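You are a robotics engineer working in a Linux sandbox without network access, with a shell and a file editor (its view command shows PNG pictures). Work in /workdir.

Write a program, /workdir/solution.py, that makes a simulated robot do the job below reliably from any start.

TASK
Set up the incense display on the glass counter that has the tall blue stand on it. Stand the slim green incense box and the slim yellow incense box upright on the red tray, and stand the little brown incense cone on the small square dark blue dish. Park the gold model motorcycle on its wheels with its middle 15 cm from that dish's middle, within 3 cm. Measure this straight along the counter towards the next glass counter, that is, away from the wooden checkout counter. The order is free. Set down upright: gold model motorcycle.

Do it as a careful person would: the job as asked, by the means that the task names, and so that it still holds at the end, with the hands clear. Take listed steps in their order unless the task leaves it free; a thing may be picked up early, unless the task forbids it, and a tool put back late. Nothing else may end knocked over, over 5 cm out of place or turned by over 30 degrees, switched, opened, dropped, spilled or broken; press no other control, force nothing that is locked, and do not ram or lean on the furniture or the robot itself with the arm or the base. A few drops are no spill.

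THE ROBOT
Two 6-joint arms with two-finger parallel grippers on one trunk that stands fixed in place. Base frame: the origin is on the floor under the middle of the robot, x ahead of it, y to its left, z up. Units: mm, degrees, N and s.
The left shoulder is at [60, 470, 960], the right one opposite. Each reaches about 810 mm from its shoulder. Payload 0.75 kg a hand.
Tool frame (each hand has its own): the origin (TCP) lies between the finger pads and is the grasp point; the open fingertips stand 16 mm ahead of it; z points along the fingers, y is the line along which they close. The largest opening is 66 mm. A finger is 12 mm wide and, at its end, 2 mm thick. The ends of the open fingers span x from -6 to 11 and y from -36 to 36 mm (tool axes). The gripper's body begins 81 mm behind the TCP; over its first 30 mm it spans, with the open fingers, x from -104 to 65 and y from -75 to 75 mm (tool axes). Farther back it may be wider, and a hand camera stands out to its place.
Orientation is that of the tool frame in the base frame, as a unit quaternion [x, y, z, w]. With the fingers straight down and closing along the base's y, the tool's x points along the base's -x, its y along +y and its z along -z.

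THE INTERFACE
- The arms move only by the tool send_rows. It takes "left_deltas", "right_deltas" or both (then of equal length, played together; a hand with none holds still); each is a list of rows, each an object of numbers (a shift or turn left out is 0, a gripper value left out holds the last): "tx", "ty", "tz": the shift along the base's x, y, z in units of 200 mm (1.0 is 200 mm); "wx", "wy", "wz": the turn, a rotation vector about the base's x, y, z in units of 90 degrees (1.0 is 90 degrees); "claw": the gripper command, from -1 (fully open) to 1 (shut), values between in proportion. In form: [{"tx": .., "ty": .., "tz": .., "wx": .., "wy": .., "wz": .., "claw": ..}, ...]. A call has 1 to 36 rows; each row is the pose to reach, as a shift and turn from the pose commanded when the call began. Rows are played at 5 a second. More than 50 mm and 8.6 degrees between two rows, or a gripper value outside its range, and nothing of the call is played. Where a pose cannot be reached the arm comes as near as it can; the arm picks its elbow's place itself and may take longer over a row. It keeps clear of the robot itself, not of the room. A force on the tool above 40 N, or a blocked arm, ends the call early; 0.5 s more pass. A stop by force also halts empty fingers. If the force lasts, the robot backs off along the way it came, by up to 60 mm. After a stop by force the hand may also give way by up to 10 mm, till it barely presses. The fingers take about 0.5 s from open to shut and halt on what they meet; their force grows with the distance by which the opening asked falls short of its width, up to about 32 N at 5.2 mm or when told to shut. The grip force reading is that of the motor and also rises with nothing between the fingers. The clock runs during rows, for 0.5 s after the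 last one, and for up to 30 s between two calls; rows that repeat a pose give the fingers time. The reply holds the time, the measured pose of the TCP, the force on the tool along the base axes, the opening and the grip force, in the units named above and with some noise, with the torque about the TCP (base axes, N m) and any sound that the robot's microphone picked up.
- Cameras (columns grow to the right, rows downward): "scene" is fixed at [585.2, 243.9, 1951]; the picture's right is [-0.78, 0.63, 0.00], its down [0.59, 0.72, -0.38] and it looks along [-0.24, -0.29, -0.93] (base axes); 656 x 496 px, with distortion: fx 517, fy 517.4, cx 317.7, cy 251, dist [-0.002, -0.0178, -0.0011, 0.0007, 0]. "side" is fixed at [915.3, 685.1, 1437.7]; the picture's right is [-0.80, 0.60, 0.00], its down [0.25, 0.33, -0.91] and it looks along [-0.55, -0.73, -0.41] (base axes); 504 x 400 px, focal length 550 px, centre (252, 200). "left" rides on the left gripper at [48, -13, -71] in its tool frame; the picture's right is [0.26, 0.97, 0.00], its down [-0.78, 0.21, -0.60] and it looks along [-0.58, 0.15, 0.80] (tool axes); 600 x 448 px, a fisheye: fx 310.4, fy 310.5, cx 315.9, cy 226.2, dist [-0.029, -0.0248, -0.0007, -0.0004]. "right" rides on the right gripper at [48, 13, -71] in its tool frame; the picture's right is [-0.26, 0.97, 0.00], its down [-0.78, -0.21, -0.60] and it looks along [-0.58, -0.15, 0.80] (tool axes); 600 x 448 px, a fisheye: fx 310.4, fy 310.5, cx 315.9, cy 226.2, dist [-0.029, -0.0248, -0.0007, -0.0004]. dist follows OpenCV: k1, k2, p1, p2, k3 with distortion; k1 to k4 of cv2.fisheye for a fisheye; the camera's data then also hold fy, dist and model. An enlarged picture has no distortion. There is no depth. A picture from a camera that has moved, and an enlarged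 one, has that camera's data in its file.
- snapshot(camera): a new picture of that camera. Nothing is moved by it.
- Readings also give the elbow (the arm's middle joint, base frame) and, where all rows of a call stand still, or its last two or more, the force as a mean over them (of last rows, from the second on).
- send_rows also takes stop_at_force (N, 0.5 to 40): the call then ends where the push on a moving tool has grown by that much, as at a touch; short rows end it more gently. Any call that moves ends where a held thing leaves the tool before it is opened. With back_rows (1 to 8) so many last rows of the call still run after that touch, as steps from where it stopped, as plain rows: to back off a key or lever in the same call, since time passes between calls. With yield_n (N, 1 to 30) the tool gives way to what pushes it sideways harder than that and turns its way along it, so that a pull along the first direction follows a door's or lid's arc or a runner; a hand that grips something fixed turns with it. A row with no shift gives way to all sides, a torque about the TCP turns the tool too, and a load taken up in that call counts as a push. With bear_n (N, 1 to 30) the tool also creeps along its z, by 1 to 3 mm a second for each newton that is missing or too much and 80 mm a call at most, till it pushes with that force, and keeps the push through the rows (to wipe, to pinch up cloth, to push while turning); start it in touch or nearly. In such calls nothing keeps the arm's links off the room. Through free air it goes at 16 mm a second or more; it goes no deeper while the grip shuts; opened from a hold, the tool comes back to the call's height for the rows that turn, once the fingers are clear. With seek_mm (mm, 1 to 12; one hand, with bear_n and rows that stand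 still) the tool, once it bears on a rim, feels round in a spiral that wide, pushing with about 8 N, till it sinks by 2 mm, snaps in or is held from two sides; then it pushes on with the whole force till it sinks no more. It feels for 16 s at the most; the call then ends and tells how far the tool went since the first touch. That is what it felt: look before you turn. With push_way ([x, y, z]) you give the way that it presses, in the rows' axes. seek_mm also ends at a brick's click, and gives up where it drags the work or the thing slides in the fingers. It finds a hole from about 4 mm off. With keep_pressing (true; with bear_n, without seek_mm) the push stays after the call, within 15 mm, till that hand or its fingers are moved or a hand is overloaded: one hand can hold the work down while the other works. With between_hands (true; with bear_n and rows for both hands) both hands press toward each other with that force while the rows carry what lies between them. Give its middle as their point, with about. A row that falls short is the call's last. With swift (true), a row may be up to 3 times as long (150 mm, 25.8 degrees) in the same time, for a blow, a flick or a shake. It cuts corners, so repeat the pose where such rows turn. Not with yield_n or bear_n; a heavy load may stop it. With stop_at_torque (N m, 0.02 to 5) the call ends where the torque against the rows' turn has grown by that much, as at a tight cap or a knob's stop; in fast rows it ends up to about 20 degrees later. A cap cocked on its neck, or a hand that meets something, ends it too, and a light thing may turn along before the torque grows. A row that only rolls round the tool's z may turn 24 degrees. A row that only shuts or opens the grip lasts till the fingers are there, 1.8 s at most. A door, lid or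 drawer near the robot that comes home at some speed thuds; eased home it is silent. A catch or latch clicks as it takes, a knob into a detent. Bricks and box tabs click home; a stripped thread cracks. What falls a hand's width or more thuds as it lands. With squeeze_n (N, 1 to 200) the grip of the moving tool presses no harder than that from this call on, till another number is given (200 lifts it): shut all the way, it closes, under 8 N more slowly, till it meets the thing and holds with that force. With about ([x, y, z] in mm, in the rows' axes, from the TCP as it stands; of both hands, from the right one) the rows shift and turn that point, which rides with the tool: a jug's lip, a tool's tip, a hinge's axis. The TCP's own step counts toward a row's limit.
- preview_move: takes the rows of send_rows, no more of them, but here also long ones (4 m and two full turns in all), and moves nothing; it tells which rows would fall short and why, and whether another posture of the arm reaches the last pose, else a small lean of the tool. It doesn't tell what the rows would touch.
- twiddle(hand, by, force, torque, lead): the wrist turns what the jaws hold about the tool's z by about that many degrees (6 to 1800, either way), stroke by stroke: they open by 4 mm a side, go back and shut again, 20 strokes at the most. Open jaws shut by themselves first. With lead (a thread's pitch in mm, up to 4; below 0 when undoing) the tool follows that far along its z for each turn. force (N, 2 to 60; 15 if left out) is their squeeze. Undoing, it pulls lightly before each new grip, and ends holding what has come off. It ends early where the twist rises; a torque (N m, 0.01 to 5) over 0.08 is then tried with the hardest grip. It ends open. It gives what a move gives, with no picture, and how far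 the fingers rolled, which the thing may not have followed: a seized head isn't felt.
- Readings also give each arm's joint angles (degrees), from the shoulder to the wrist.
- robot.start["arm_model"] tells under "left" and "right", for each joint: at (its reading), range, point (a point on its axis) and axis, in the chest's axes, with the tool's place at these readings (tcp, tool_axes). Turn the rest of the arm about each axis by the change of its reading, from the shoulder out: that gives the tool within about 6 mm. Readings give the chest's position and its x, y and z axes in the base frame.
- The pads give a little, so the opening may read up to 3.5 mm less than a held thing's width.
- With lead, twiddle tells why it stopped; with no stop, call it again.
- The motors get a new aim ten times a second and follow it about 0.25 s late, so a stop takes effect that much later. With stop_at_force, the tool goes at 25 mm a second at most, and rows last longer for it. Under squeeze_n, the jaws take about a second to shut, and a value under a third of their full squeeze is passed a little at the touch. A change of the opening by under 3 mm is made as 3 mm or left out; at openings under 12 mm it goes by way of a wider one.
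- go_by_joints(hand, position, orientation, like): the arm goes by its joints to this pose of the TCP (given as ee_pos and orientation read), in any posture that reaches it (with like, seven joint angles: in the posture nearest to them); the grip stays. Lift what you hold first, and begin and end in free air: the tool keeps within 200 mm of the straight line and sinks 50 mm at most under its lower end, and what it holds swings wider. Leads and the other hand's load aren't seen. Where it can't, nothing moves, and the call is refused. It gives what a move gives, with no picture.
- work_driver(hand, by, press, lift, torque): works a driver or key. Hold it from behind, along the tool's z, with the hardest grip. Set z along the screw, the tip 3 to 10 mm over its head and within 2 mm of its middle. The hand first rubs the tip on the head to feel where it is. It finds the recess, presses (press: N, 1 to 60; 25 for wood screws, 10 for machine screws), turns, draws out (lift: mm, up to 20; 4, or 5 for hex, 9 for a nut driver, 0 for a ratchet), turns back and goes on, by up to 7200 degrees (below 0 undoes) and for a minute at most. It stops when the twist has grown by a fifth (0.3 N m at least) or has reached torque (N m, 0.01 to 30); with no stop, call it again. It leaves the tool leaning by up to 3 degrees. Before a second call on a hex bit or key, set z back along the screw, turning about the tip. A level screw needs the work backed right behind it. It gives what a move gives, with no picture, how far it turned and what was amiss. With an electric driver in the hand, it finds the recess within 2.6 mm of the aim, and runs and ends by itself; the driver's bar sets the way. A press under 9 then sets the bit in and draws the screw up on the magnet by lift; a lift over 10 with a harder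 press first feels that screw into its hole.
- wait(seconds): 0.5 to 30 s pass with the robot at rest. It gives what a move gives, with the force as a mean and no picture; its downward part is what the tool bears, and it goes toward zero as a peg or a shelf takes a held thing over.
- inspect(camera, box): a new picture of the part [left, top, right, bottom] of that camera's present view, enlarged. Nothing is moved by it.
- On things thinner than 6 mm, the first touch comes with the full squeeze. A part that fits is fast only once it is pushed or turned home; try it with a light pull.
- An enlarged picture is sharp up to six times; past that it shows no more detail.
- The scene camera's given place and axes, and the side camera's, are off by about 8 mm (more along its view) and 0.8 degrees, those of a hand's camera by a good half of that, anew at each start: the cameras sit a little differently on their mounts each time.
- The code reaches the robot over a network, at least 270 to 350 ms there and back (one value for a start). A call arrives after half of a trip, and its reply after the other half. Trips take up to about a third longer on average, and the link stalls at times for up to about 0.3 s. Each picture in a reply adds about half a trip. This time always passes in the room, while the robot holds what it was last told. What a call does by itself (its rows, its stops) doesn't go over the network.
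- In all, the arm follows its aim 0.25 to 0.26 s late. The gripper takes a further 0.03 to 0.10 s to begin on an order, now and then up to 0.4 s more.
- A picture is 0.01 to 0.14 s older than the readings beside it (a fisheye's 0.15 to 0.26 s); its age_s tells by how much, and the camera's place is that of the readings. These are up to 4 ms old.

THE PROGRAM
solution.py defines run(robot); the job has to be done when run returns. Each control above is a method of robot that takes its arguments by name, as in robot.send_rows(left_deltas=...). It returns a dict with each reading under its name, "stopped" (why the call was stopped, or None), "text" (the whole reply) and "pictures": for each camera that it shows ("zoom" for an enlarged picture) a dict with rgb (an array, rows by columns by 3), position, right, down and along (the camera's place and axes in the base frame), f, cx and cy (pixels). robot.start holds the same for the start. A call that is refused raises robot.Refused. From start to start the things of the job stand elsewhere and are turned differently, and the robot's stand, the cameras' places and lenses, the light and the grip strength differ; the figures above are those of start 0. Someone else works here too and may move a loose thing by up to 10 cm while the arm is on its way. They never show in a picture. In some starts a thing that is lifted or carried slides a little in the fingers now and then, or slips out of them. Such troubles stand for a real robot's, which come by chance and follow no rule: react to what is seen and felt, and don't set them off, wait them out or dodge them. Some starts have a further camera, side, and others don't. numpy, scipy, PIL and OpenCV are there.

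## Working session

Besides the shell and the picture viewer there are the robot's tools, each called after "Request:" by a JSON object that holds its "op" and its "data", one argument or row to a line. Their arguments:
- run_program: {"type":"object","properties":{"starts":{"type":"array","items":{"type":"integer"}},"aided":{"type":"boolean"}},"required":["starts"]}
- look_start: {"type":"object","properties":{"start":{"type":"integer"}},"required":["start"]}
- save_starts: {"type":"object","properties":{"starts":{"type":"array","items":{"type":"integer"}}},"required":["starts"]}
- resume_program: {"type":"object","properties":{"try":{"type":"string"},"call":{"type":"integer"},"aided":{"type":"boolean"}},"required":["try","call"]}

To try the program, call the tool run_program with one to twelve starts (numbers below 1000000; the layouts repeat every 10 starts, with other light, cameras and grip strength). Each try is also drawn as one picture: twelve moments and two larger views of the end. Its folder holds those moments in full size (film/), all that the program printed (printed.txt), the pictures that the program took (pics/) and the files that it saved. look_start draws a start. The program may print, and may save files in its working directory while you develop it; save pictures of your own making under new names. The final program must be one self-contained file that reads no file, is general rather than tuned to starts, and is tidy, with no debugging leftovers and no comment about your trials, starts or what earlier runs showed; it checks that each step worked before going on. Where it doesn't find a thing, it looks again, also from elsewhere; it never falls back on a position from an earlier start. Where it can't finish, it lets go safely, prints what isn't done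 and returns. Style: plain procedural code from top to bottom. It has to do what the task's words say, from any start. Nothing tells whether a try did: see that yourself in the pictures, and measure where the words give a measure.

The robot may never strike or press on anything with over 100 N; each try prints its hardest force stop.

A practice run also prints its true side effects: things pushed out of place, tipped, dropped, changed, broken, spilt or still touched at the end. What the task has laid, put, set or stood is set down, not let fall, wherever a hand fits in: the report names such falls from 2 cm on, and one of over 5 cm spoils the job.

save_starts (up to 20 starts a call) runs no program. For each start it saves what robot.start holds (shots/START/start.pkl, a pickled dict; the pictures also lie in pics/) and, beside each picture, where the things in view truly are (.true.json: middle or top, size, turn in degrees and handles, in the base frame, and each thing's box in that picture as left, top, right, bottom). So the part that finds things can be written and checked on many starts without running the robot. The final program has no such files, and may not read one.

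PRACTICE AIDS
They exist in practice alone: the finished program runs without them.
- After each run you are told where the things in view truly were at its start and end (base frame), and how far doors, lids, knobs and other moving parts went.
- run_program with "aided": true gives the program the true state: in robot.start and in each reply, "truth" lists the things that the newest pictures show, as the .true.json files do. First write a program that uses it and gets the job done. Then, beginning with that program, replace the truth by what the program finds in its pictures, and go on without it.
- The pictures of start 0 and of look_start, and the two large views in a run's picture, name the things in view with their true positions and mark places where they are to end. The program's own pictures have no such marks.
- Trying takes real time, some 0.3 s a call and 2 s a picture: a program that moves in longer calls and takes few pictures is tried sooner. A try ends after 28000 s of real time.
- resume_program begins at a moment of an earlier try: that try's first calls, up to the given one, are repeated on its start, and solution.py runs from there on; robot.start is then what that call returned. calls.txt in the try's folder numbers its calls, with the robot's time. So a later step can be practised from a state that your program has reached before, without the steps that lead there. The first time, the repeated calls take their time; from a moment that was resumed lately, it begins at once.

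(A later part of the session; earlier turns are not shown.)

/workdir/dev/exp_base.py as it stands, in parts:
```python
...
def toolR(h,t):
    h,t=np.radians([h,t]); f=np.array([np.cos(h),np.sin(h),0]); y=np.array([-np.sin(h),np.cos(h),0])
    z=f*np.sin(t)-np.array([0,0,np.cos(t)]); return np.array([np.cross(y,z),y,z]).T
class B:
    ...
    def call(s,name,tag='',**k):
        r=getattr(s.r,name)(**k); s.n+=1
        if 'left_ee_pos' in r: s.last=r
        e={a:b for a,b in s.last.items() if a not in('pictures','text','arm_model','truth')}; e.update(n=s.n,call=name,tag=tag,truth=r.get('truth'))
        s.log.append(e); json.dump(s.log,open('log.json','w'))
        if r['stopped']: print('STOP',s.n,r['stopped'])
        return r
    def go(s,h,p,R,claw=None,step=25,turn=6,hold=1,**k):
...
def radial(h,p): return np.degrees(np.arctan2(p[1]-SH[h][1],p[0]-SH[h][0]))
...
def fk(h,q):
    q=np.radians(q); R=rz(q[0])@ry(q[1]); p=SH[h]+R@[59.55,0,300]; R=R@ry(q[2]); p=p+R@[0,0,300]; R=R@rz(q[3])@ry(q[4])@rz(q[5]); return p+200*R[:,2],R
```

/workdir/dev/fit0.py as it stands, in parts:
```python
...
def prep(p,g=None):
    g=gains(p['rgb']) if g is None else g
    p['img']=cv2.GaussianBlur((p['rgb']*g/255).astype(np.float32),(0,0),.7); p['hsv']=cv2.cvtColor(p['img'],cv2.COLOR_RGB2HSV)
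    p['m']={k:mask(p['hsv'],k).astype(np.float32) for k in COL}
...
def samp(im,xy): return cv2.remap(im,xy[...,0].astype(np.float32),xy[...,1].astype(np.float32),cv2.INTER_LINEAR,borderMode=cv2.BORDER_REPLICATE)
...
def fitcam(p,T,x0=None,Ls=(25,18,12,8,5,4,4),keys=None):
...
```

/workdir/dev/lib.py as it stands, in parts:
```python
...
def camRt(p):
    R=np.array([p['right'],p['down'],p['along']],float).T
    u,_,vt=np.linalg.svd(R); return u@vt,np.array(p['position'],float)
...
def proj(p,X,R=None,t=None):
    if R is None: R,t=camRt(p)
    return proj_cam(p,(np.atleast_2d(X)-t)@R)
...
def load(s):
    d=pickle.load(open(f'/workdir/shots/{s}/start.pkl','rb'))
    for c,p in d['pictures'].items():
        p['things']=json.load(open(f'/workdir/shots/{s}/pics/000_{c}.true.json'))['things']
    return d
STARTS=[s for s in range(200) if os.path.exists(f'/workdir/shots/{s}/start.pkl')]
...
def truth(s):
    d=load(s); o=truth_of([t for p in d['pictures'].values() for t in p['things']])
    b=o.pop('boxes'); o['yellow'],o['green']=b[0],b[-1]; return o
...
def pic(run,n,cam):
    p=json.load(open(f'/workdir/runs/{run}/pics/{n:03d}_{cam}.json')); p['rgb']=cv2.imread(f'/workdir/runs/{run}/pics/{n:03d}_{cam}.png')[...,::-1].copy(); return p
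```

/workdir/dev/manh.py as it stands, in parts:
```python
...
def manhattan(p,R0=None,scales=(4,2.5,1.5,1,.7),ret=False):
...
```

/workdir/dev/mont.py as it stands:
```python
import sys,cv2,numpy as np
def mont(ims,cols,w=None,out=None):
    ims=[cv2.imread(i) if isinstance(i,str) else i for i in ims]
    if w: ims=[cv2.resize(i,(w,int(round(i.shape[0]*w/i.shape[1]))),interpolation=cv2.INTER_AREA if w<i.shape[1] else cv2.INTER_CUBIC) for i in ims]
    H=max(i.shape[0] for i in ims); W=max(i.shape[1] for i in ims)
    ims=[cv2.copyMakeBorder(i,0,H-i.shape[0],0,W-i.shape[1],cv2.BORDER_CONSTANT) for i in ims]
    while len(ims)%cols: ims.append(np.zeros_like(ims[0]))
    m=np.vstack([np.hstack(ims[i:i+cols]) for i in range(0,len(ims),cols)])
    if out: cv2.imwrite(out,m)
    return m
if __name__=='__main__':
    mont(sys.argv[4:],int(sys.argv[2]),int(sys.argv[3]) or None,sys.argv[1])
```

```bash
cd /workdir; cat dev/exp_base.py - > /tmp/t.py <<'E'
np.set_printoptions(precision=1,suppress=True,linewidth=170)
for run in ['005_start13']:
    a=np.load(f'runs/{run}/fr.npy'); L=json.load(open(f'runs/{run}/log.json'))
    for e in L[:5]+L[25:27]: print(e['n'],e['time_s'],e['right_ee_pos'],e['right_orientation'],e['right_joint angles'],e['stopped'],[k for k in e if 'short' in k])
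    for r in a[:42]:
        h='right'; p,R=fk(h,r[3:9]); p2,R2=fk(h,r[9:15]); print(r[2],p,p2-p,Rot.from_matrix(R2@R.T).as_rotvec(degrees=True),r[15:18],r[18])
E
python3 /tmp/t.py
```

```text
1 0.9 [282.0, -66.0, 1150.5] [0.0, 1.0, 0.0, 0.001] [61.2, 33.8, 0.0, 20.7, 0.0, 125.5, 61.2] None []
2 2.3 [282.0, -66.1, 1150.6] [0.0, 1.0, 0.0, 0.0] [61.2, 34.0, 0.0, 20.4, 0.0, 125.7, 61.2] None []
3 5.2 [282.0, -66.1, 1150.6] [0.0, 1.0, 0.0, 0.0] [61.2, 34.0, 0.0, 20.4, 0.0, 125.7, 61.2] None []
4 8.6 [300.5, -148.2, 1138.9] [-0.425, 0.842, 0.158, 0.292] [52.4, -15.3, 0.0, 99.7, 2.2, 56.9, -1.8] None []
5 10.0 [264.0, -152.5, 1134.3] [-0.425, 0.85, 0.183, 0.253] [54.9, -18.5, 0.0, 102.4, 5.2, 60.1, 0.5] None []
26 38.2 [535.5, -81.9, 1133.4] [-0.318, 0.869, 0.137, 0.354] [38.6, 25.3, 0.0, 51.3, 2.1, 58.9, -1.9] None []
27 39.7 [503.1, -61.0, 1115.6] [-0.316, 0.884, 0.161, 0.304] [41.4, 25.1, 0.0, 53.0, 4.5, 62.0, 1.4] None []
3.0 [ 261.8 -152.8 1152. ] [  2.2   0.3 -17.7] [-0.2  1.1  0.8] [ 7.7 11.1  6. ] 10.0
0.0 [ 300. -150. 1160.] [ -3.6  -4.7 -14.7] [0.2 1.4 1. ] [-8.  -9.7 -7.9] 11.4
-3.0 [ 338.4 -150.3 1168. ] [ -3.3  -3.8 -14.6] [0.3 1.1 1.2] [-6.9 -6.8 -5. ] 12.8
-2.5 [ 332.  -150.1 1166.7] [  0.1  -2.6 -14.3] [0.2 0.7 0.8] [ 0.1  0.1 -0.7] 14.0
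-2.0 [ 325.6 -149.9 1165.4] [  1.7  -0.6 -15.9] [0.2 0.9 1. ] [6.7 6.6 5.5] 15.2
-1.5 [ 319.2 -149.8 1164. ] [  2.5   0.7 -20.2] [-0.3  1.1  0.7] [9.5 8.7 4.7] 16.4
-1.0 [ 312.8 -149.8 1162.7] [  3.8   0.7 -21.5] [-0.4  1.5  0.7] [10.2 11.5  6.1] 17.6
-0.5 [ 306.4 -149.8 1161.3] [  3.4   0.8 -21.1] [-0.6  1.1  1. ] [ 9.3 11.8  5.8] 18.9
0.0 [ 300. -150. 1160.] [  2.3   0.8 -20.4] [-0.2  1.1  0.7] [ 9.3 10.9  6.2] 20.1
0.25 [ 296.8 -150.1 1159.3] [  3.    0.2 -20.7] [-0.1  1.1  0.6] [ 9.3 10.2  4.3] 21.3
0.5 [ 293.6 -150.2 1158.7] [  3.1   0.8 -20.3] [-0.2  1.2  0.6] [ 9.2 10.6  6.1] 22.5
0.75 [ 290.4 -150.4 1158. ] [  2.   -0.1 -21.4] [-0.5  1.7  0.8] [6.6 7.6 2.8] 23.7
1.0 [ 287.2 -150.6 1157.3] [  2.1   0.3 -20. ] [-0.4  1.1  0.9] [ 9.7 10.7  5.8] 25.0
1.25 [ 284.  -150.8 1156.7] [  2.1   0.6 -19.4] [-0.3  1.   0.7] [ 9.3 11.3  5.2] 26.2
1.5 [ 280.8 -151.  1156. ] [  2.7   0.7 -20.1] [-0.3  0.9  0.6] [ 9.8 10.1  6.3] 27.4
1.25 [ 284.  -150.8 1156.7] [ -0.3   0.3 -20.8] [-0.1  1.6  0.8] [ 2.3  5.  -1.9] 28.6
0.0 [ 300. -150. 1160.] [ -4.2  -4.9 -14. ] [0.  1.2 0.9] [-6.9 -9.2 -6.5] 29.8
0.0 [ 300. -150. 1160.] [ -4.1  -4.9 -13.9] [0.  1.2 0.9] [-6.4 -5.7 -4.9] 31.0
-0.5 [ 306.4 -149.8 1161.3] [ -4.4  -4.4 -15.2] [0.1 1.3 1.1] [-7.9 -8.3 -7.2] 32.2
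-3.0 [ 338.4 -150.3 1168. ] [ -3.8  -5.2 -15.2] [0.5 1.4 0.8] [-8.3 -8.7 -7.7] 33.6
0.0 [ 300. -150. 1160.] [  2.5  -0.2 -18.5] [-0.3  1.   0.9] [ 9.6 10.5  5.7] 35.0
3.0 [ 497.4  -62.  1152.7] [  5.7   1.  -37.1] [-0.9  1.7  0.7] [20.9 17.7  8.4] 39.7
0.0 [ 540.  -80. 1150.] [ -2.7  -3.  -18.9] [0.2 1.3 1. ] [-17.4 -13.6  -9.7] 41.1
-3.0 [ 580.7 -101.6 1147.5] [ -2.6  -0.5 -18.6] [0.2 1.4 1.2] [-20.2 -14.9  -9.4] 42.5
-2.5 [ 574.1  -97.8 1147.9] [  2.4  -1.4 -23.1] [0.  0.9 0.9] [10.   5.5  8.6] 43.6
-2.0 [ 567.4  -94.  1148.3] [  3.6  -0.7 -26.7] [-0.3  1.2  1. ] [13.   9.3  7.2] 45.0
-1.5 [ 560.6  -90.4 1148.7] [  5.2  -0.2 -31.9] [-0.6  1.4  1.1] [18.6 12.6  7.5] 46.2
-1.0 [ 553.8  -86.8 1149.1] [  6.4   0.3 -40. ] [-0.8  2.1  0.8] [24.2 17.2  8.5] 47.5
-0.5 [ 546.9  -83.4 1149.6] [  6.7   0.3 -39.8] [-0.9  2.1  0.9] [22.6 17.3  8.2] 48.6
0.0 [ 540.  -80. 1150.] [  4.9   0.7 -39.7] [-0.9  2.4  0.9] [ 9.5  7.4 -1. ] 50.0
0.25 [ 536.5  -78.4 1150.2] [  5.4   0.1 -40.3] [-1.   2.1  0.7] [24.4 17.3 10.6] 51.2
0.5 [ 533.   -76.7 1150.4] [  5.4   0.2 -41.6] [-1.3  2.4  0.8] [ 7.5  6.  -3.1] 52.5
0.75 [ 529.5  -75.2 1150.7] [  5.2   0.7 -41.2] [-1.2  2.5  0.9] [ 7.8  6.1 -2.7] 53.7
1.0 [ 526.   -73.6 1150.9] [  5.8   1.2 -39.6] [-1.   2.2  0.8] [21.9 17.5  9.1] 54.9
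1.25 [ 522.4  -72.  1151.1] [  5.8   0.3 -40. ] [-0.8  2.3  0.6] [13.2  9.8  1.7] 56.1
1.5 [ 518.9  -70.5 1151.3] [  5.6   0.5 -42. ] [-1.3  2.4  0.8] [ 3.   3.  -5.5] 57.3
1.25 [ 522.4  -72.  1151.1] [  2.6   2.6 -41.1] [-1.   2.7  0.9] [ 5.5  5.7 -1.6] 58.6
0.0 [ 540.  -80. 1150.] [ -0.9  -0.3 -30.3] [-0.4  2.2  1.2] [-10.3  -8.   -8.7] 59.8
0.0 [ 540.  -80. 1150.] [ -0.9  -0.3 -30.1] [-0.4  2.2  1.2] [-10.   -7.6  -8.1] 61.0
-0.5 [ 546.9  -83.4 1149.6] [ -1.9  -0.8 -27. ] [0.1 2.1 1. ] [-13.1  -8.8  -8.6] 62.2
-3.0 [ 580.7 -101.6 1147.5] [ -4.4  -2.  -18.9] [0.4 1.  1.2] [-15.  -10.   -6.5] 63.6
0.0 [ 540.  -80. 1150.] [  6.6  -0.3 -37.9] [-0.8  1.9  0.9] [21.7 16.3  8.1] 65.1
```

```bash
cd /workdir/dev; cat > carve.py <<'E'
from manh import *
views=[]
def add(p,T,c):
    prep(p); R0,t0=camRt(p)
    Rm,ev=manhattan(p); w=Rot.from_matrix(Rm@R0.T).as_rotvec()
    try: x,(R,t),n,med,sd=fitcam(p,T,np.r_[w,0,0,0])
    except Exception: return
    if n<120: return
    h=p['hsv']; m=(np.abs(h[...,0]-42)<20)&(h[...,1]>.3)|(h[...,2]<.13)&(c!='scene')&(c!='side')
    m=(np.abs(h[...,0]-40)<20)&(h[...,1]>.45)
    views.append(({k:v for k,v in p.items() if k not in('img','hsv','m','things')},R,t,T['bike'],m,c))
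for s in STARTS:
    d=load(s)
    for c in ('scene','side','left'): add(d['pictures'][c],truth(s),c)
for run,s in (('004_start0',0),('004_start2',2)):
    for f in sorted(glob.glob(f'../runs/{run}/pics/*_left.png')+glob.glob(f'../runs/{run}/pics/*_right.png')):
        n,c=os.path.basename(f)[:-4].split('_'); add(pic(run,int(n),c),truth(s),c)
pickle.dump(views,open('../v/views.pkl','wb')); print(len(views))
E
python3 carve.py; cat > carve2.py <<'E'
from fit0 import *
views=pickle.load(open('../v/views.pkl','rb'))
def slice_img(P,sel):
    acc=np.zeros(P.shape[:2]+(3,)); ms=np.zeros(P.shape[:2]); n=np.zeros(P.shape[:2])
    for p,R,t,b,m,c in views:
        if not sel(t-[b[0],b[1],975],c): continue
        u=proj(p,P.reshape(-1,3)+[b[0],b[1],935],R,t).reshape(P.shape[:2]+(2,))
        H,W=m.shape; ok=(u[...,0]>0)&(u[...,0]<W)&(u[...,1]>0)&(u[...,1]<H)
        im=samp(p['rgb'],u).astype(float)
        if c in('left','right'): ok&=im.max(2)>35
        acc+=im*ok[...,None]; ms+=samp(m.astype(np.float32),u)*ok; n+=ok
    return np.hstack([acc/np.maximum(n,1)[...,None],np.dstack([ms/np.maximum(n,1)*255]*3)])[...,::-1].astype(np.uint8).copy()
xs=np.arange(-100,100,.25); out=[]
X,Z=np.meshgrid(xs,np.arange(100,-10,-.25)); im=slice_img(np.dstack([X,0*X,Z]),lambda d,c:abs(d[1])/np.linalg.norm(d)>.5); out.append(im)
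for z in (2,35,68):
    X,Y=np.meshgrid(xs,np.arange(30,-30,-.25)); out.append(slice_img(np.dstack([X,Y,0*X+z]),lambda d,c:True))
for im in out:
    for x in range(0,1600,80): cv2.line(im,(x,0),(x,im.shape[0]),(255,128,0),1)
    for y in range(0 if im.shape[0]>300 else 40,im.shape[0],80): cv2.line(im,(0,y),(1600,y),(255,128,0),1)
cv2.imwrite('../v/a.png',np.vstack(out))
E
python3 carve2.py
```

```text
122
```

View /workdir/v/a.png

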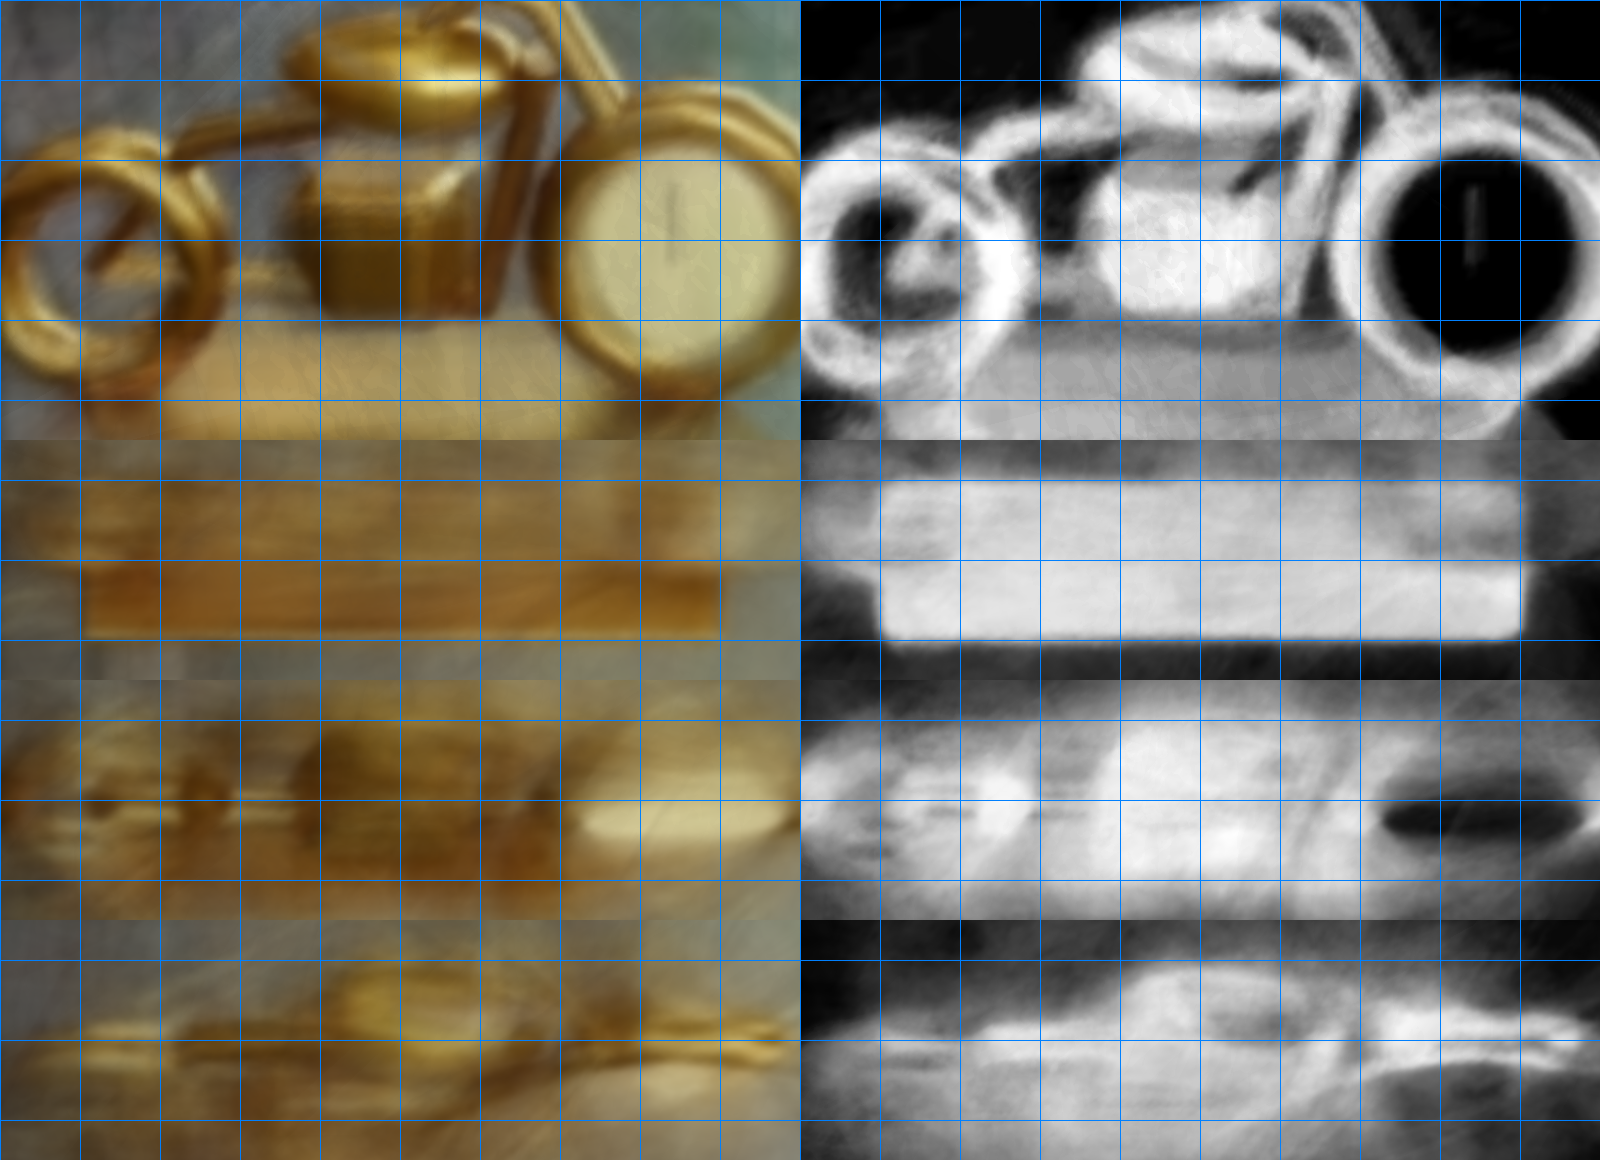

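```bash
cd /workdir; cat dev/exp_base.py - > solution.py <<'E'
def run(robot):
    b=B(robot)
    import io,contextlib
    with contextlib.redirect_stdout(io.StringIO()):
      b.go('left',[280,400,1140],toolR(-15,0))
      for h,sg in (('right',1),('left',-1)):
        for w in (66,44,22,0):
          for (x,y,z,dh,t) in [(400,-130,1150,-20,20),(400,-130,1150,0,35),(400,-130,1150,-10,10)]:
            p=np.array([x,y*sg,z],float); b.go(h,p,toolR(radial(h,p)+dh*sg,t),claw=1-w/33,hold=2); b.call('snapshot',camera=h,tag=h)
        b.go(h,[280,-330*sg,1170],toolR(15*sg,0),claw=-1)
E
```

```text
(no output)
```

Request:
{"op": "run_program", "data": {
  "starts": [2],
  "aided": true
}}

```text
start 2: the program ran to its end; ended at 73 s after 51 calls; force stops 0; side effects: none; picture: runs/006_start2/film.png
truly, at the start (base frame, mm): incense box middle [393.0, -203.0, 1005.0], turned -11.0 degrees; rolling tray top [615.0, -82.0, 939.0], turned -128.0 degrees; incense box middle [370.0, 27.0, 1005.0], turned -16.0 degrees; incense cone middle [295.0, 151.0, 951.0], turned 107.0 degrees; incense dish top [547.0, 150.0, 939.0], turned 180.0 degrees; gold motorcycle ornament middle [370.0, 261.0, 980.0], turned 180.0 degrees; far case glass top top [545.0, -235.0, 935.0], turned 90.0 degrees; incense dish middle [547.0, 150.0, 939.0], turned 180.0 degrees; rolling paper box middle [380.0, 515.0, 1000.0], turned 92.0 degrees; rolling paper box middle [380.0, 515.0, 974.0], turned 90.0 degrees; rolling paper box middle [380.0, 515.0, 948.0], turned 84.0 degrees; rolling tray middle [615.0, -82.0, 944.0], turned -128.0 degrees; glass pipe middle [404.0, 180.0, 729.0], turned 89.0 degrees; glass pipe middle [406.0, -11.0, 729.0], turned 89.0 degrees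; glass pipe middle [416.0, -107.0, 729.0], turned 89.0 degrees; glass pipe middle [407.0, 275.0, 729.0], turned 89.0 degrees
truly, at the end (base frame, mm): incense box middle [393.0, -203.0, 1005.0], turned -11.0 degrees; rolling tray top [615.0, -82.0, 939.0], turned -128.0 degrees; incense box middle [370.0, 27.0, 1005.0], turned -16.0 degrees; incense cone middle [295.0, 151.0, 951.0], turned 107.0 degrees; incense dish top [547.0, 150.0, 939.0], turned 180.0 degrees; gold motorcycle ornament middle [370.0, 261.0, 980.0], turned 180.0 degrees; far case glass top top [545.0, -235.0, 935.0], turned 90.0 degrees; pouch pack middle [511.0, -468.0, 1147.0], turned 90.0 degrees; rolling paper box middle [380.0, 515.0, 1000.0], turned 92.0 degrees; blue counter display middle [540.0, -520.0, 1110.0], turned 90.0 degrees; rolling paper box middle [380.0, 515.0, 974.0], turned 90.0 degrees; pouch pack middle [512.0, -526.0, 1147.0], turned 90.0 degrees; rolling paper box middle [380.0, 515.0, 948.0], turned 84.0 degrees; pouch pack middle [577.0, -468.0, 1062.0], turned 90.0 degrees; pouch pack middle [577.0, -526.0, 1062.0], turned 90.0 degrees; incense dish middle [547.0, 150.0, 939.0], turned 180.0 degrees
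```

```bash
cd /workdir/dev; cat > f1.py <<'E'
from fit0 import *
from mont import mont
run='006_start2'; log=json.load(open(f'../runs/{run}/log.json'))
ims=[];D={}
for h in ('right','left'):
    fs=sorted(glob.glob(f'../runs/{run}/pics/*_{h}.png'))[1:]; es=[e for e in log if e['tag']==h]
    print([(e[h+'_grip_width'],e[h+'_grasp_force']) for e in es])
    for k in range(4):
        a=np.max([cv2.imread(f) for f in fs[3*k:3*k+3]],0); D[h,k]=a
        if k!=2: ims.append((255*(a/255)**.6).astype(np.uint8))
mont(ims,3,None,'../v/a.png'); pickle.dump(D,open('../v/fing.pkl','wb'))
E
python3 f1.py
```

```text
[(66.1, 0.1), (66.1, 0.1), (66.1, 0.1), (43.9, 0.1), (43.9, 0.0), (43.9, 0.0), (22.0, 0.1), (22.0, 0.1), (22.0, 0.1), (0.0, 25.5), (0.0, 25.9), (0.0, 25.6)]
[(66.1, 0.1), (66.1, 0.1), (66.1, 0.1), (43.9, 0.1), (43.9, 0.0), (43.9, 0.0), (22.0, 0.1), (22.0, 0.0), (22.0, 0.1), (0.0, 26.2), (0.0, 26.0), (0.0, 25.9)]
```

View /workdir/v/a.png

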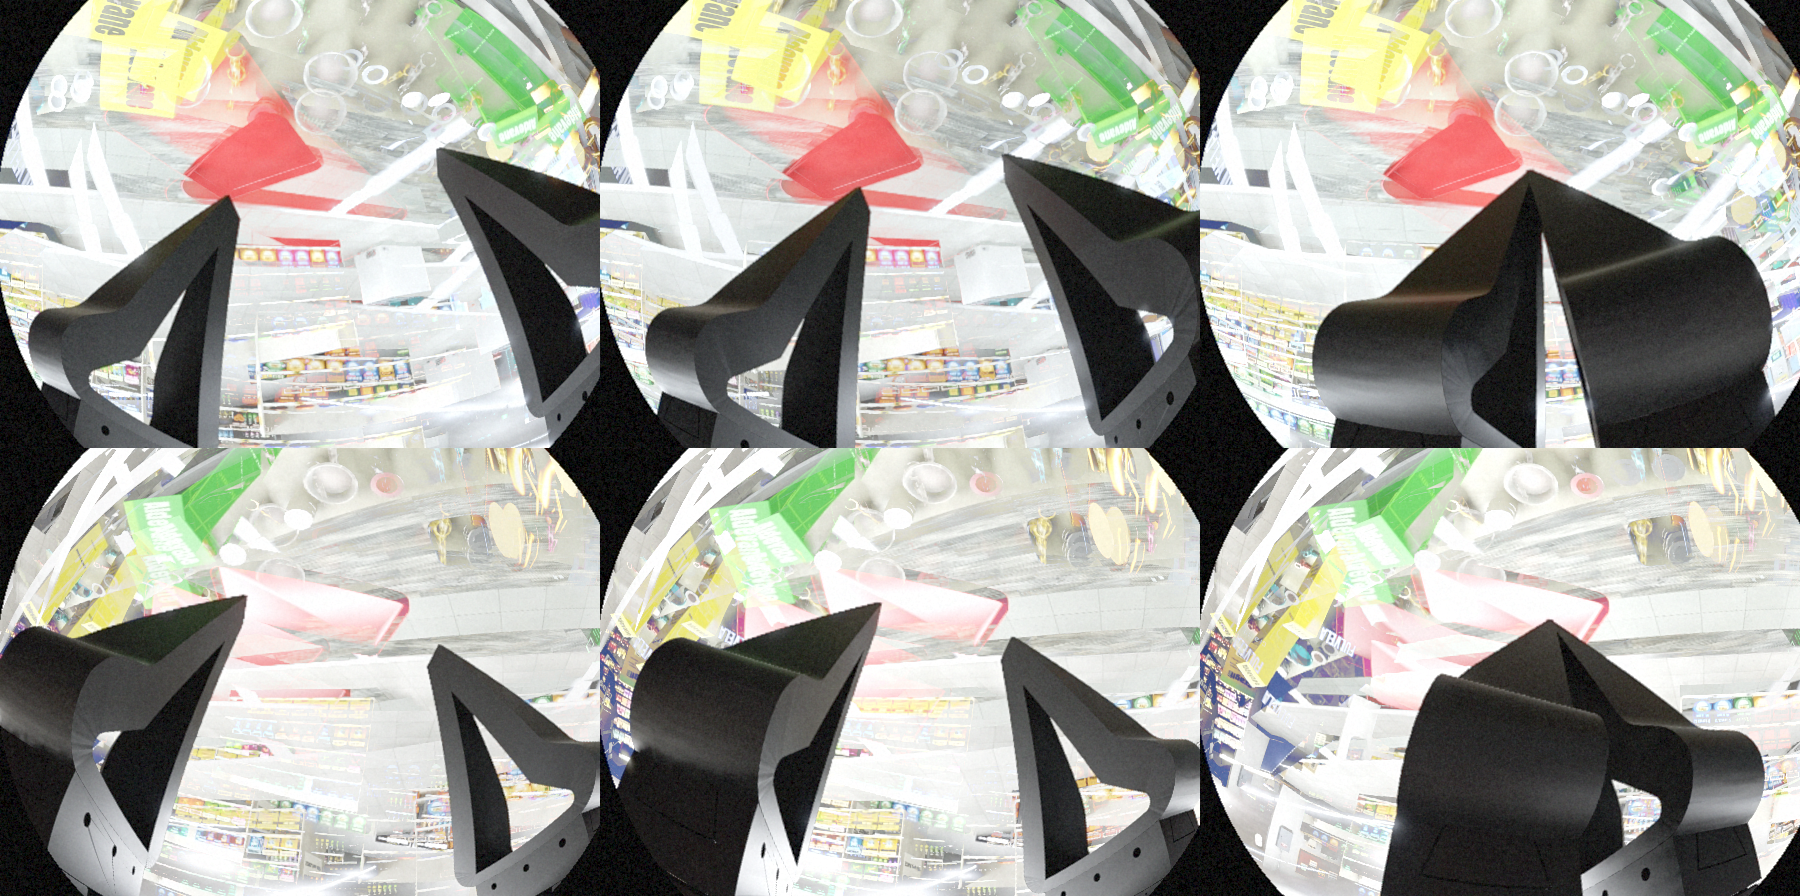

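```bash
cd /workdir && ls . dev v runs | head -120 && cat dev/lib.py && cat dev/fit0.py
```

```text
.:
dev
pics
runs
shots
solution.py
start0
v

dev:
a1.py
a2.py
carve.py
carve2.py
exp_base.py
f1.py
fit0.py
kin.py
lib.py
manh.py
mont.py

runs:
002_start0
004_start0
004_start2
005_start0
005_start13
006_start2

v:
004_start0.pkl
004_start2.pkl
a.png
fing.pkl
hand0.png
hand3.png
hand6.png
hand9.png
scene0.png
scene12.png
scene16.png
scene4.png
scene8.png
views.pkl
import json,glob,pickle,os
import numpy as np, cv2
from scipy.spatial.transform import Rotation as Rot
from scipy.optimize import least_squares
np.set_printoptions(precision=2,suppress=True,linewidth=170)
def camRt(p):
    R=np.array([p['right'],p['down'],p['along']],float).T
    u,_,vt=np.linalg.svd(R); return u@vt,np.array(p['position'],float)
def proj_cam(p,X):
    x,y,z=X.T
    fy=p.get('fy',p['f'])
    if p.get('model')=='fisheye':
        r=np.hypot(x,y)+1e-9; th=np.arctan2(r,z); k=p['dist']; t2=th*th
        d=th*(1+t2*(k[0]+t2*(k[1]+t2*(k[2]+t2*k[3]))))
        a,b=x/r*d,y/r*d
    else:
        a,b=x/z,y/z
        if 'dist' in p:
            k=p['dist']; r2=a*a+b*b; g=1+r2*(k[0]+r2*(k[1]+r2*k[4]))
            a,b=a*g+2*k[2]*a*b+k[3]*(r2+2*a*a), b*g+k[2]*(r2+2*b*b)+2*k[3]*a*b
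    return np.stack([p['f']*a+p['cx'],fy*b+p['cy']],-1)
def proj(p,X,R=None,t=None):
    if R is None: R,t=camRt(p)
    return proj_cam(p,(np.atleast_2d(X)-t)@R)
def corners(th):
    s=np.array(th['size'])/2
    c=np.array([[i,j,k] for i in(-1,1) for j in(-1,1) for k in(-1,1)])*s
    return c@Rot.from_euler('z',th['yaw'],degrees=True).as_matrix().T+th['centre']
def true_pose(p,things,verbose=False):
    R0,t0=camRt(p)
    T=[t for t in things if 'box' in t and t.get('tilt',0)==0 and len(t['size'])==3]
    if p.get('model')=='fisheye':
        T=[t for t in T if (np.arccos(((corners(t)-t0)@R0)[:,2]/np.linalg.norm(corners(t)-t0,axis=1))<1.15).all()]
    C=[corners(t) for t in T]
    def res(x):
        R=Rot.from_rotvec(x[:3]).as_matrix()@R0; t=t0+x[3:]
        o=[]
        for th,c in zip(T,C):
            u=proj(p,c,R,t); o+=list(np.r_[u.min(0),u.max(0)]-th['box'])
        return np.r_[o,x[3:]/50]
    r=least_squares(res,np.zeros(6),loss='soft_l1',f_scale=0.7,x_scale=[.01]*3+[3]*3)
    if verbose: print([t['name'] for t in T]); print(r.fun[:-3].reshape(-1,4))
    x=r.x
    return Rot.from_rotvec(x[:3]).as_matrix()@R0,t0+x[3:],np.degrees(x[:3]),x[3:],np.sqrt(np.mean(r.fun[:-3]**2)) if T else 99,len(T)
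def load(s):
    d=pickle.load(open(f'/workdir/shots/{s}/start.pkl','rb'))
    for c,p in d['pictures'].items():
        p['things']=json.load(open(f'/workdir/shots/{s}/pics/000_{c}.true.json'))['things']
    return d
STARTS=[s for s in range(200) if os.path.exists(f'/workdir/shots/{s}/start.pkl')]
def truth_of(things):
    o={}
    bx=sorted([t for t in things if t['name']=='incense box'],key=lambda t:t['centre'][1])
    for t in things:
        c=t.get('centre',t.get('top'))
        k={'incense cone':'cone','incense dish':'dish','rolling tray':'tray','gold motorcycle ornament':'bike'}.get(t['name'])
        if k: o[k]=np.array([c[0],c[1],t['yaw']])
    o['boxes']=list({tuple(t['centre']):np.array([*t['centre'][:2],t['yaw']]) for t in bx}.values())
    return o
def truth(s):
    d=load(s); o=truth_of([t for p in d['pictures'].values() for t in p['things']])
    b=o.pop('boxes'); o['yellow'],o['green']=b[0],b[-1]; return o
def gains(rgb):
    a=rgb[::3,::3].reshape(-1,3).astype(float); a=a[(a.max(1)<240)&(a.min(1)>30)]
    g=np.ones(3)
    for th in (.35,.25,.15,.1):
        b=a*g; m=(b.max(1)-b.min(1))/b.max(1)<th
        mu=a[m].mean(0); g=mu.mean()/mu
    return g
def pic(run,n,cam):
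    p=json.load(open(f'/workdir/runs/{run}/pics/{n:03d}_{cam}.json')); p['rgb']=cv2.imread(f'/workdir/runs/{run}/pics/{n:03d}_{cam}.png')[...,::-1].copy(); return p
from lib import *
TOP=935.
def ring(hx,hy,r,z,n=6):
    a=np.linspace(0,np.pi/2,n); o=[]
    for k,(sx,sy) in enumerate([(1,1),(-1,1),(-1,-1),(1,-1)]):
        o+=[[sx*(hx-r)+r*np.cos(b+k*np.pi/2),sy*(hy-r)+r*np.sin(b+k*np.pi/2),z] for b in a]
    return np.array(o)
BOX=np.array([[i*20,j*20,k] for i in(-1,1) for j in(-1,1) for k in(0,140)],float)
SH=dict(green=BOX,yellow=BOX,tray=np.r_[ring(130,85,18,17),ring(126,81,16,0)],dish=np.r_[ring(30,30,8,8.5),ring(28,28,7,0)],cone=np.r_[ring(9,9,9,0),ring(1.3,1.3,1.3,32)])
COL=dict(green=(110,30,.35,.08),yellow=(56,9,.4,.2),tray=(-2,11,.4,.15),dish=(214,14,.25,.04),cone=(18,8,.33,.06),bike=(38,14,.6,.08))
def mask(hsv,k):
    h,w,s,v=COL[k]
    return (np.abs((hsv[...,0]-h+180)%360-180)<w)&(hsv[...,1]>s)&(hsv[...,2]>v)
def prep(p,g=None):
    g=gains(p['rgb']) if g is None else g
    p['img']=cv2.GaussianBlur((p['rgb']*g/255).astype(np.float32),(0,0),.7); p['hsv']=cv2.cvtColor(p['img'],cv2.COLOR_RGB2HSV)
    p['m']={k:mask(p['hsv'],k).astype(np.float32) for k in COL}
def place(V,x): return V@Rot.from_euler('z',x[2],degrees=True).as_matrix().T+[x[0],x[1],TOP]
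def outline(p,R,t,W,n=60):
    d=W-t; a=d.mean(0); a/=np.linalg.norm(a); e=np.cross(a,R[:,1]); e/=np.linalg.norm(e); f=np.cross(a,e)
    g=np.c_[d@e,d@f]/(d@a)[:,None]
    i=cv2.convexHull((g*1000).astype(np.float32),returnPoints=False).ravel(); j=np.roll(i,-1)
    L=np.linalg.norm(g[j]-g[i],axis=1); c=np.r_[0,np.cumsum(L)]; s=(np.arange(n)+.5)/n*c[-1]; k=np.searchsorted(c,s)-1
    w=((s-c[k])/L[k])[:,None]; P=W[i[k]]*(1-w)+W[j[k]]*w; T=W[j[k]]-W[i[k]]; T/=np.linalg.norm(T,axis=1)[:,None]
    u=proj(p,P,R,t); tg=proj(p,P+.1*T,R,t)-u; nr=np.c_[tg[:,1],-tg[:,0]]; nr/=np.linalg.norm(nr,axis=1)[:,None]
    inw=proj(p,P+.01*(W.mean(0)-P),R,t)-u; nr*=-np.sign((nr*inw).sum(1))[:,None]
    return P,u,nr
def samp(im,xy): return cv2.remap(im,xy[...,0].astype(np.float32),xy[...,1].astype(np.float32),cv2.INTER_LINEAR,borderMode=cv2.BORDER_REPLICATE)
def edges(p,k,u,nr,L,dark=True):
    w=4; s=np.arange(-L-w,L+w+1); m=samp(p['m'][k],u[:,None]+s[None,:,None]*nr[:,None])
    ker=np.r_[np.ones(w),0,-np.ones(w)]/w
    sc=np.lib.stride_tricks.sliding_window_view(m,2*w+1,axis=1)@ker
    b=(sc-.2*np.abs(s[w:-w])/L).argmax(1); ok=sc[np.arange(len(u)),b]>.6; e=u+(b-L)[:,None]*nr
    s2=np.arange(-3,3.01,.25); c=samp(p['img'],e[:,None]+s2[None,:,None]*nr[:,None])
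    ci,co=c[:,:3].mean(1),c[:,-3:].mean(1); dd=ci-co; al=((c-co[:,None])*dd[:,None]).sum(2)/((dd*dd).sum(1)[:,None]+1e-9)
    e=e+(np.clip(al,0,1).mean(1)*6.25-3.125)[:,None]*nr
    H,W=p['img'].shape[:2]; ok&=(e[:,0]>4)&(e[:,1]>4)&(e[:,0]<W-5)&(e[:,1]<H-5)
    if dark: ok&=co.max(1)>.16
    return e,ok
def fitcam(p,T,x0=None,Ls=(25,18,12,8,5,4,4),keys=None):
    R0,t0=camRt(p); x=np.zeros(6) if x0 is None else x0.copy(); keys=keys or [k for k in SH if k in T]
    def Rt(x): return Rot.from_rotvec(x[:3]).as_matrix()@R0,t0+x[3:]
    for L in Ls:
        R,t=Rt(x); A=[]
        for k in keys:
            W=place(SH[k],T[k])
            if ((W-t)@R)[:,2].mean()<20: continue
            P,u,nr=outline(p,R,t,W,24 if k=='cone' else 60); e,ok=edges(p,k,u,nr,L)
            A.append(np.c_[P,e,nr][ok])
        A=np.vstack(A)
        def res(x): return np.r_[((proj(p,A[:,:3],*Rt(x))-A[:,3:5])*A[:,5:7]).sum(1),x[:3]/.08*L/4,x[3:]/15*L/4]
        r=least_squares(res,x,loss='cauchy',f_scale=L/5,x_scale=[.01]*3+[3]*3); x=r.x
    f=r.fun[:-6]; C=np.linalg.inv(r.jac.T@r.jac)
    return x,Rt(x),int((np.abs(f)<1.2).sum()),np.median(np.abs(f)),np.sqrt(np.diag(C))
def fitcam_ms(p,T):
    best=None
    for w in [(0,0,0),(0,.06,0),(0,-.06,0),(.06,0,0),(-.06,0,0)]:
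        try: r=fitcam(p,T,np.r_[w,0,0,0.])
        except Exception as e: continue
        if best is None or r[2]>best[2]: best=r
    return best
def draw(p,T,R,t,sc=1):
    im=cv2.resize(p['rgb'][...,::-1].copy(),None,fx=sc,fy=sc)
    for k in SH:
        if k in T:
            P,u,nr=outline(p,R,t,place(SH[k],T[k]),100)
            for a in (u+.5)*sc-.5: cv2.circle(im,(int(a[0]*16),int(a[1]*16)),10,(255,0,255),-1,cv2.LINE_AA,4)
    return im
if __name__=='__main__':
    from mont import mont
    ims=[]
    for c in ['scene','left','right']:
        for s in STARTS[:20]:
            d=load(s);p=d['pictures'][c];T=truth(s);prep(p)
            x,(R,t),n,med,sd=fitcam_ms(p,T); ex=''
            if c!='scene':
                R0,t0=camRt(p); tcp=np.array(d[c+'_ee_pos']); ex=R@R0.T@(tcp-t0)+t-tcp
                ex=str(ex)+' q1 '+str(d[c+'_joint angles'][0])
            print(c,s,np.degrees(x[:3]),x[3:],n,'%.2f'%med,'sd %.1f %.1f'%(np.degrees(sd[:3]).max(),sd[3:].max()),ex)
            if s<2: ims.append(draw(p,T,R,t))
    mont(ims,2,None,'../v/a.png')
```

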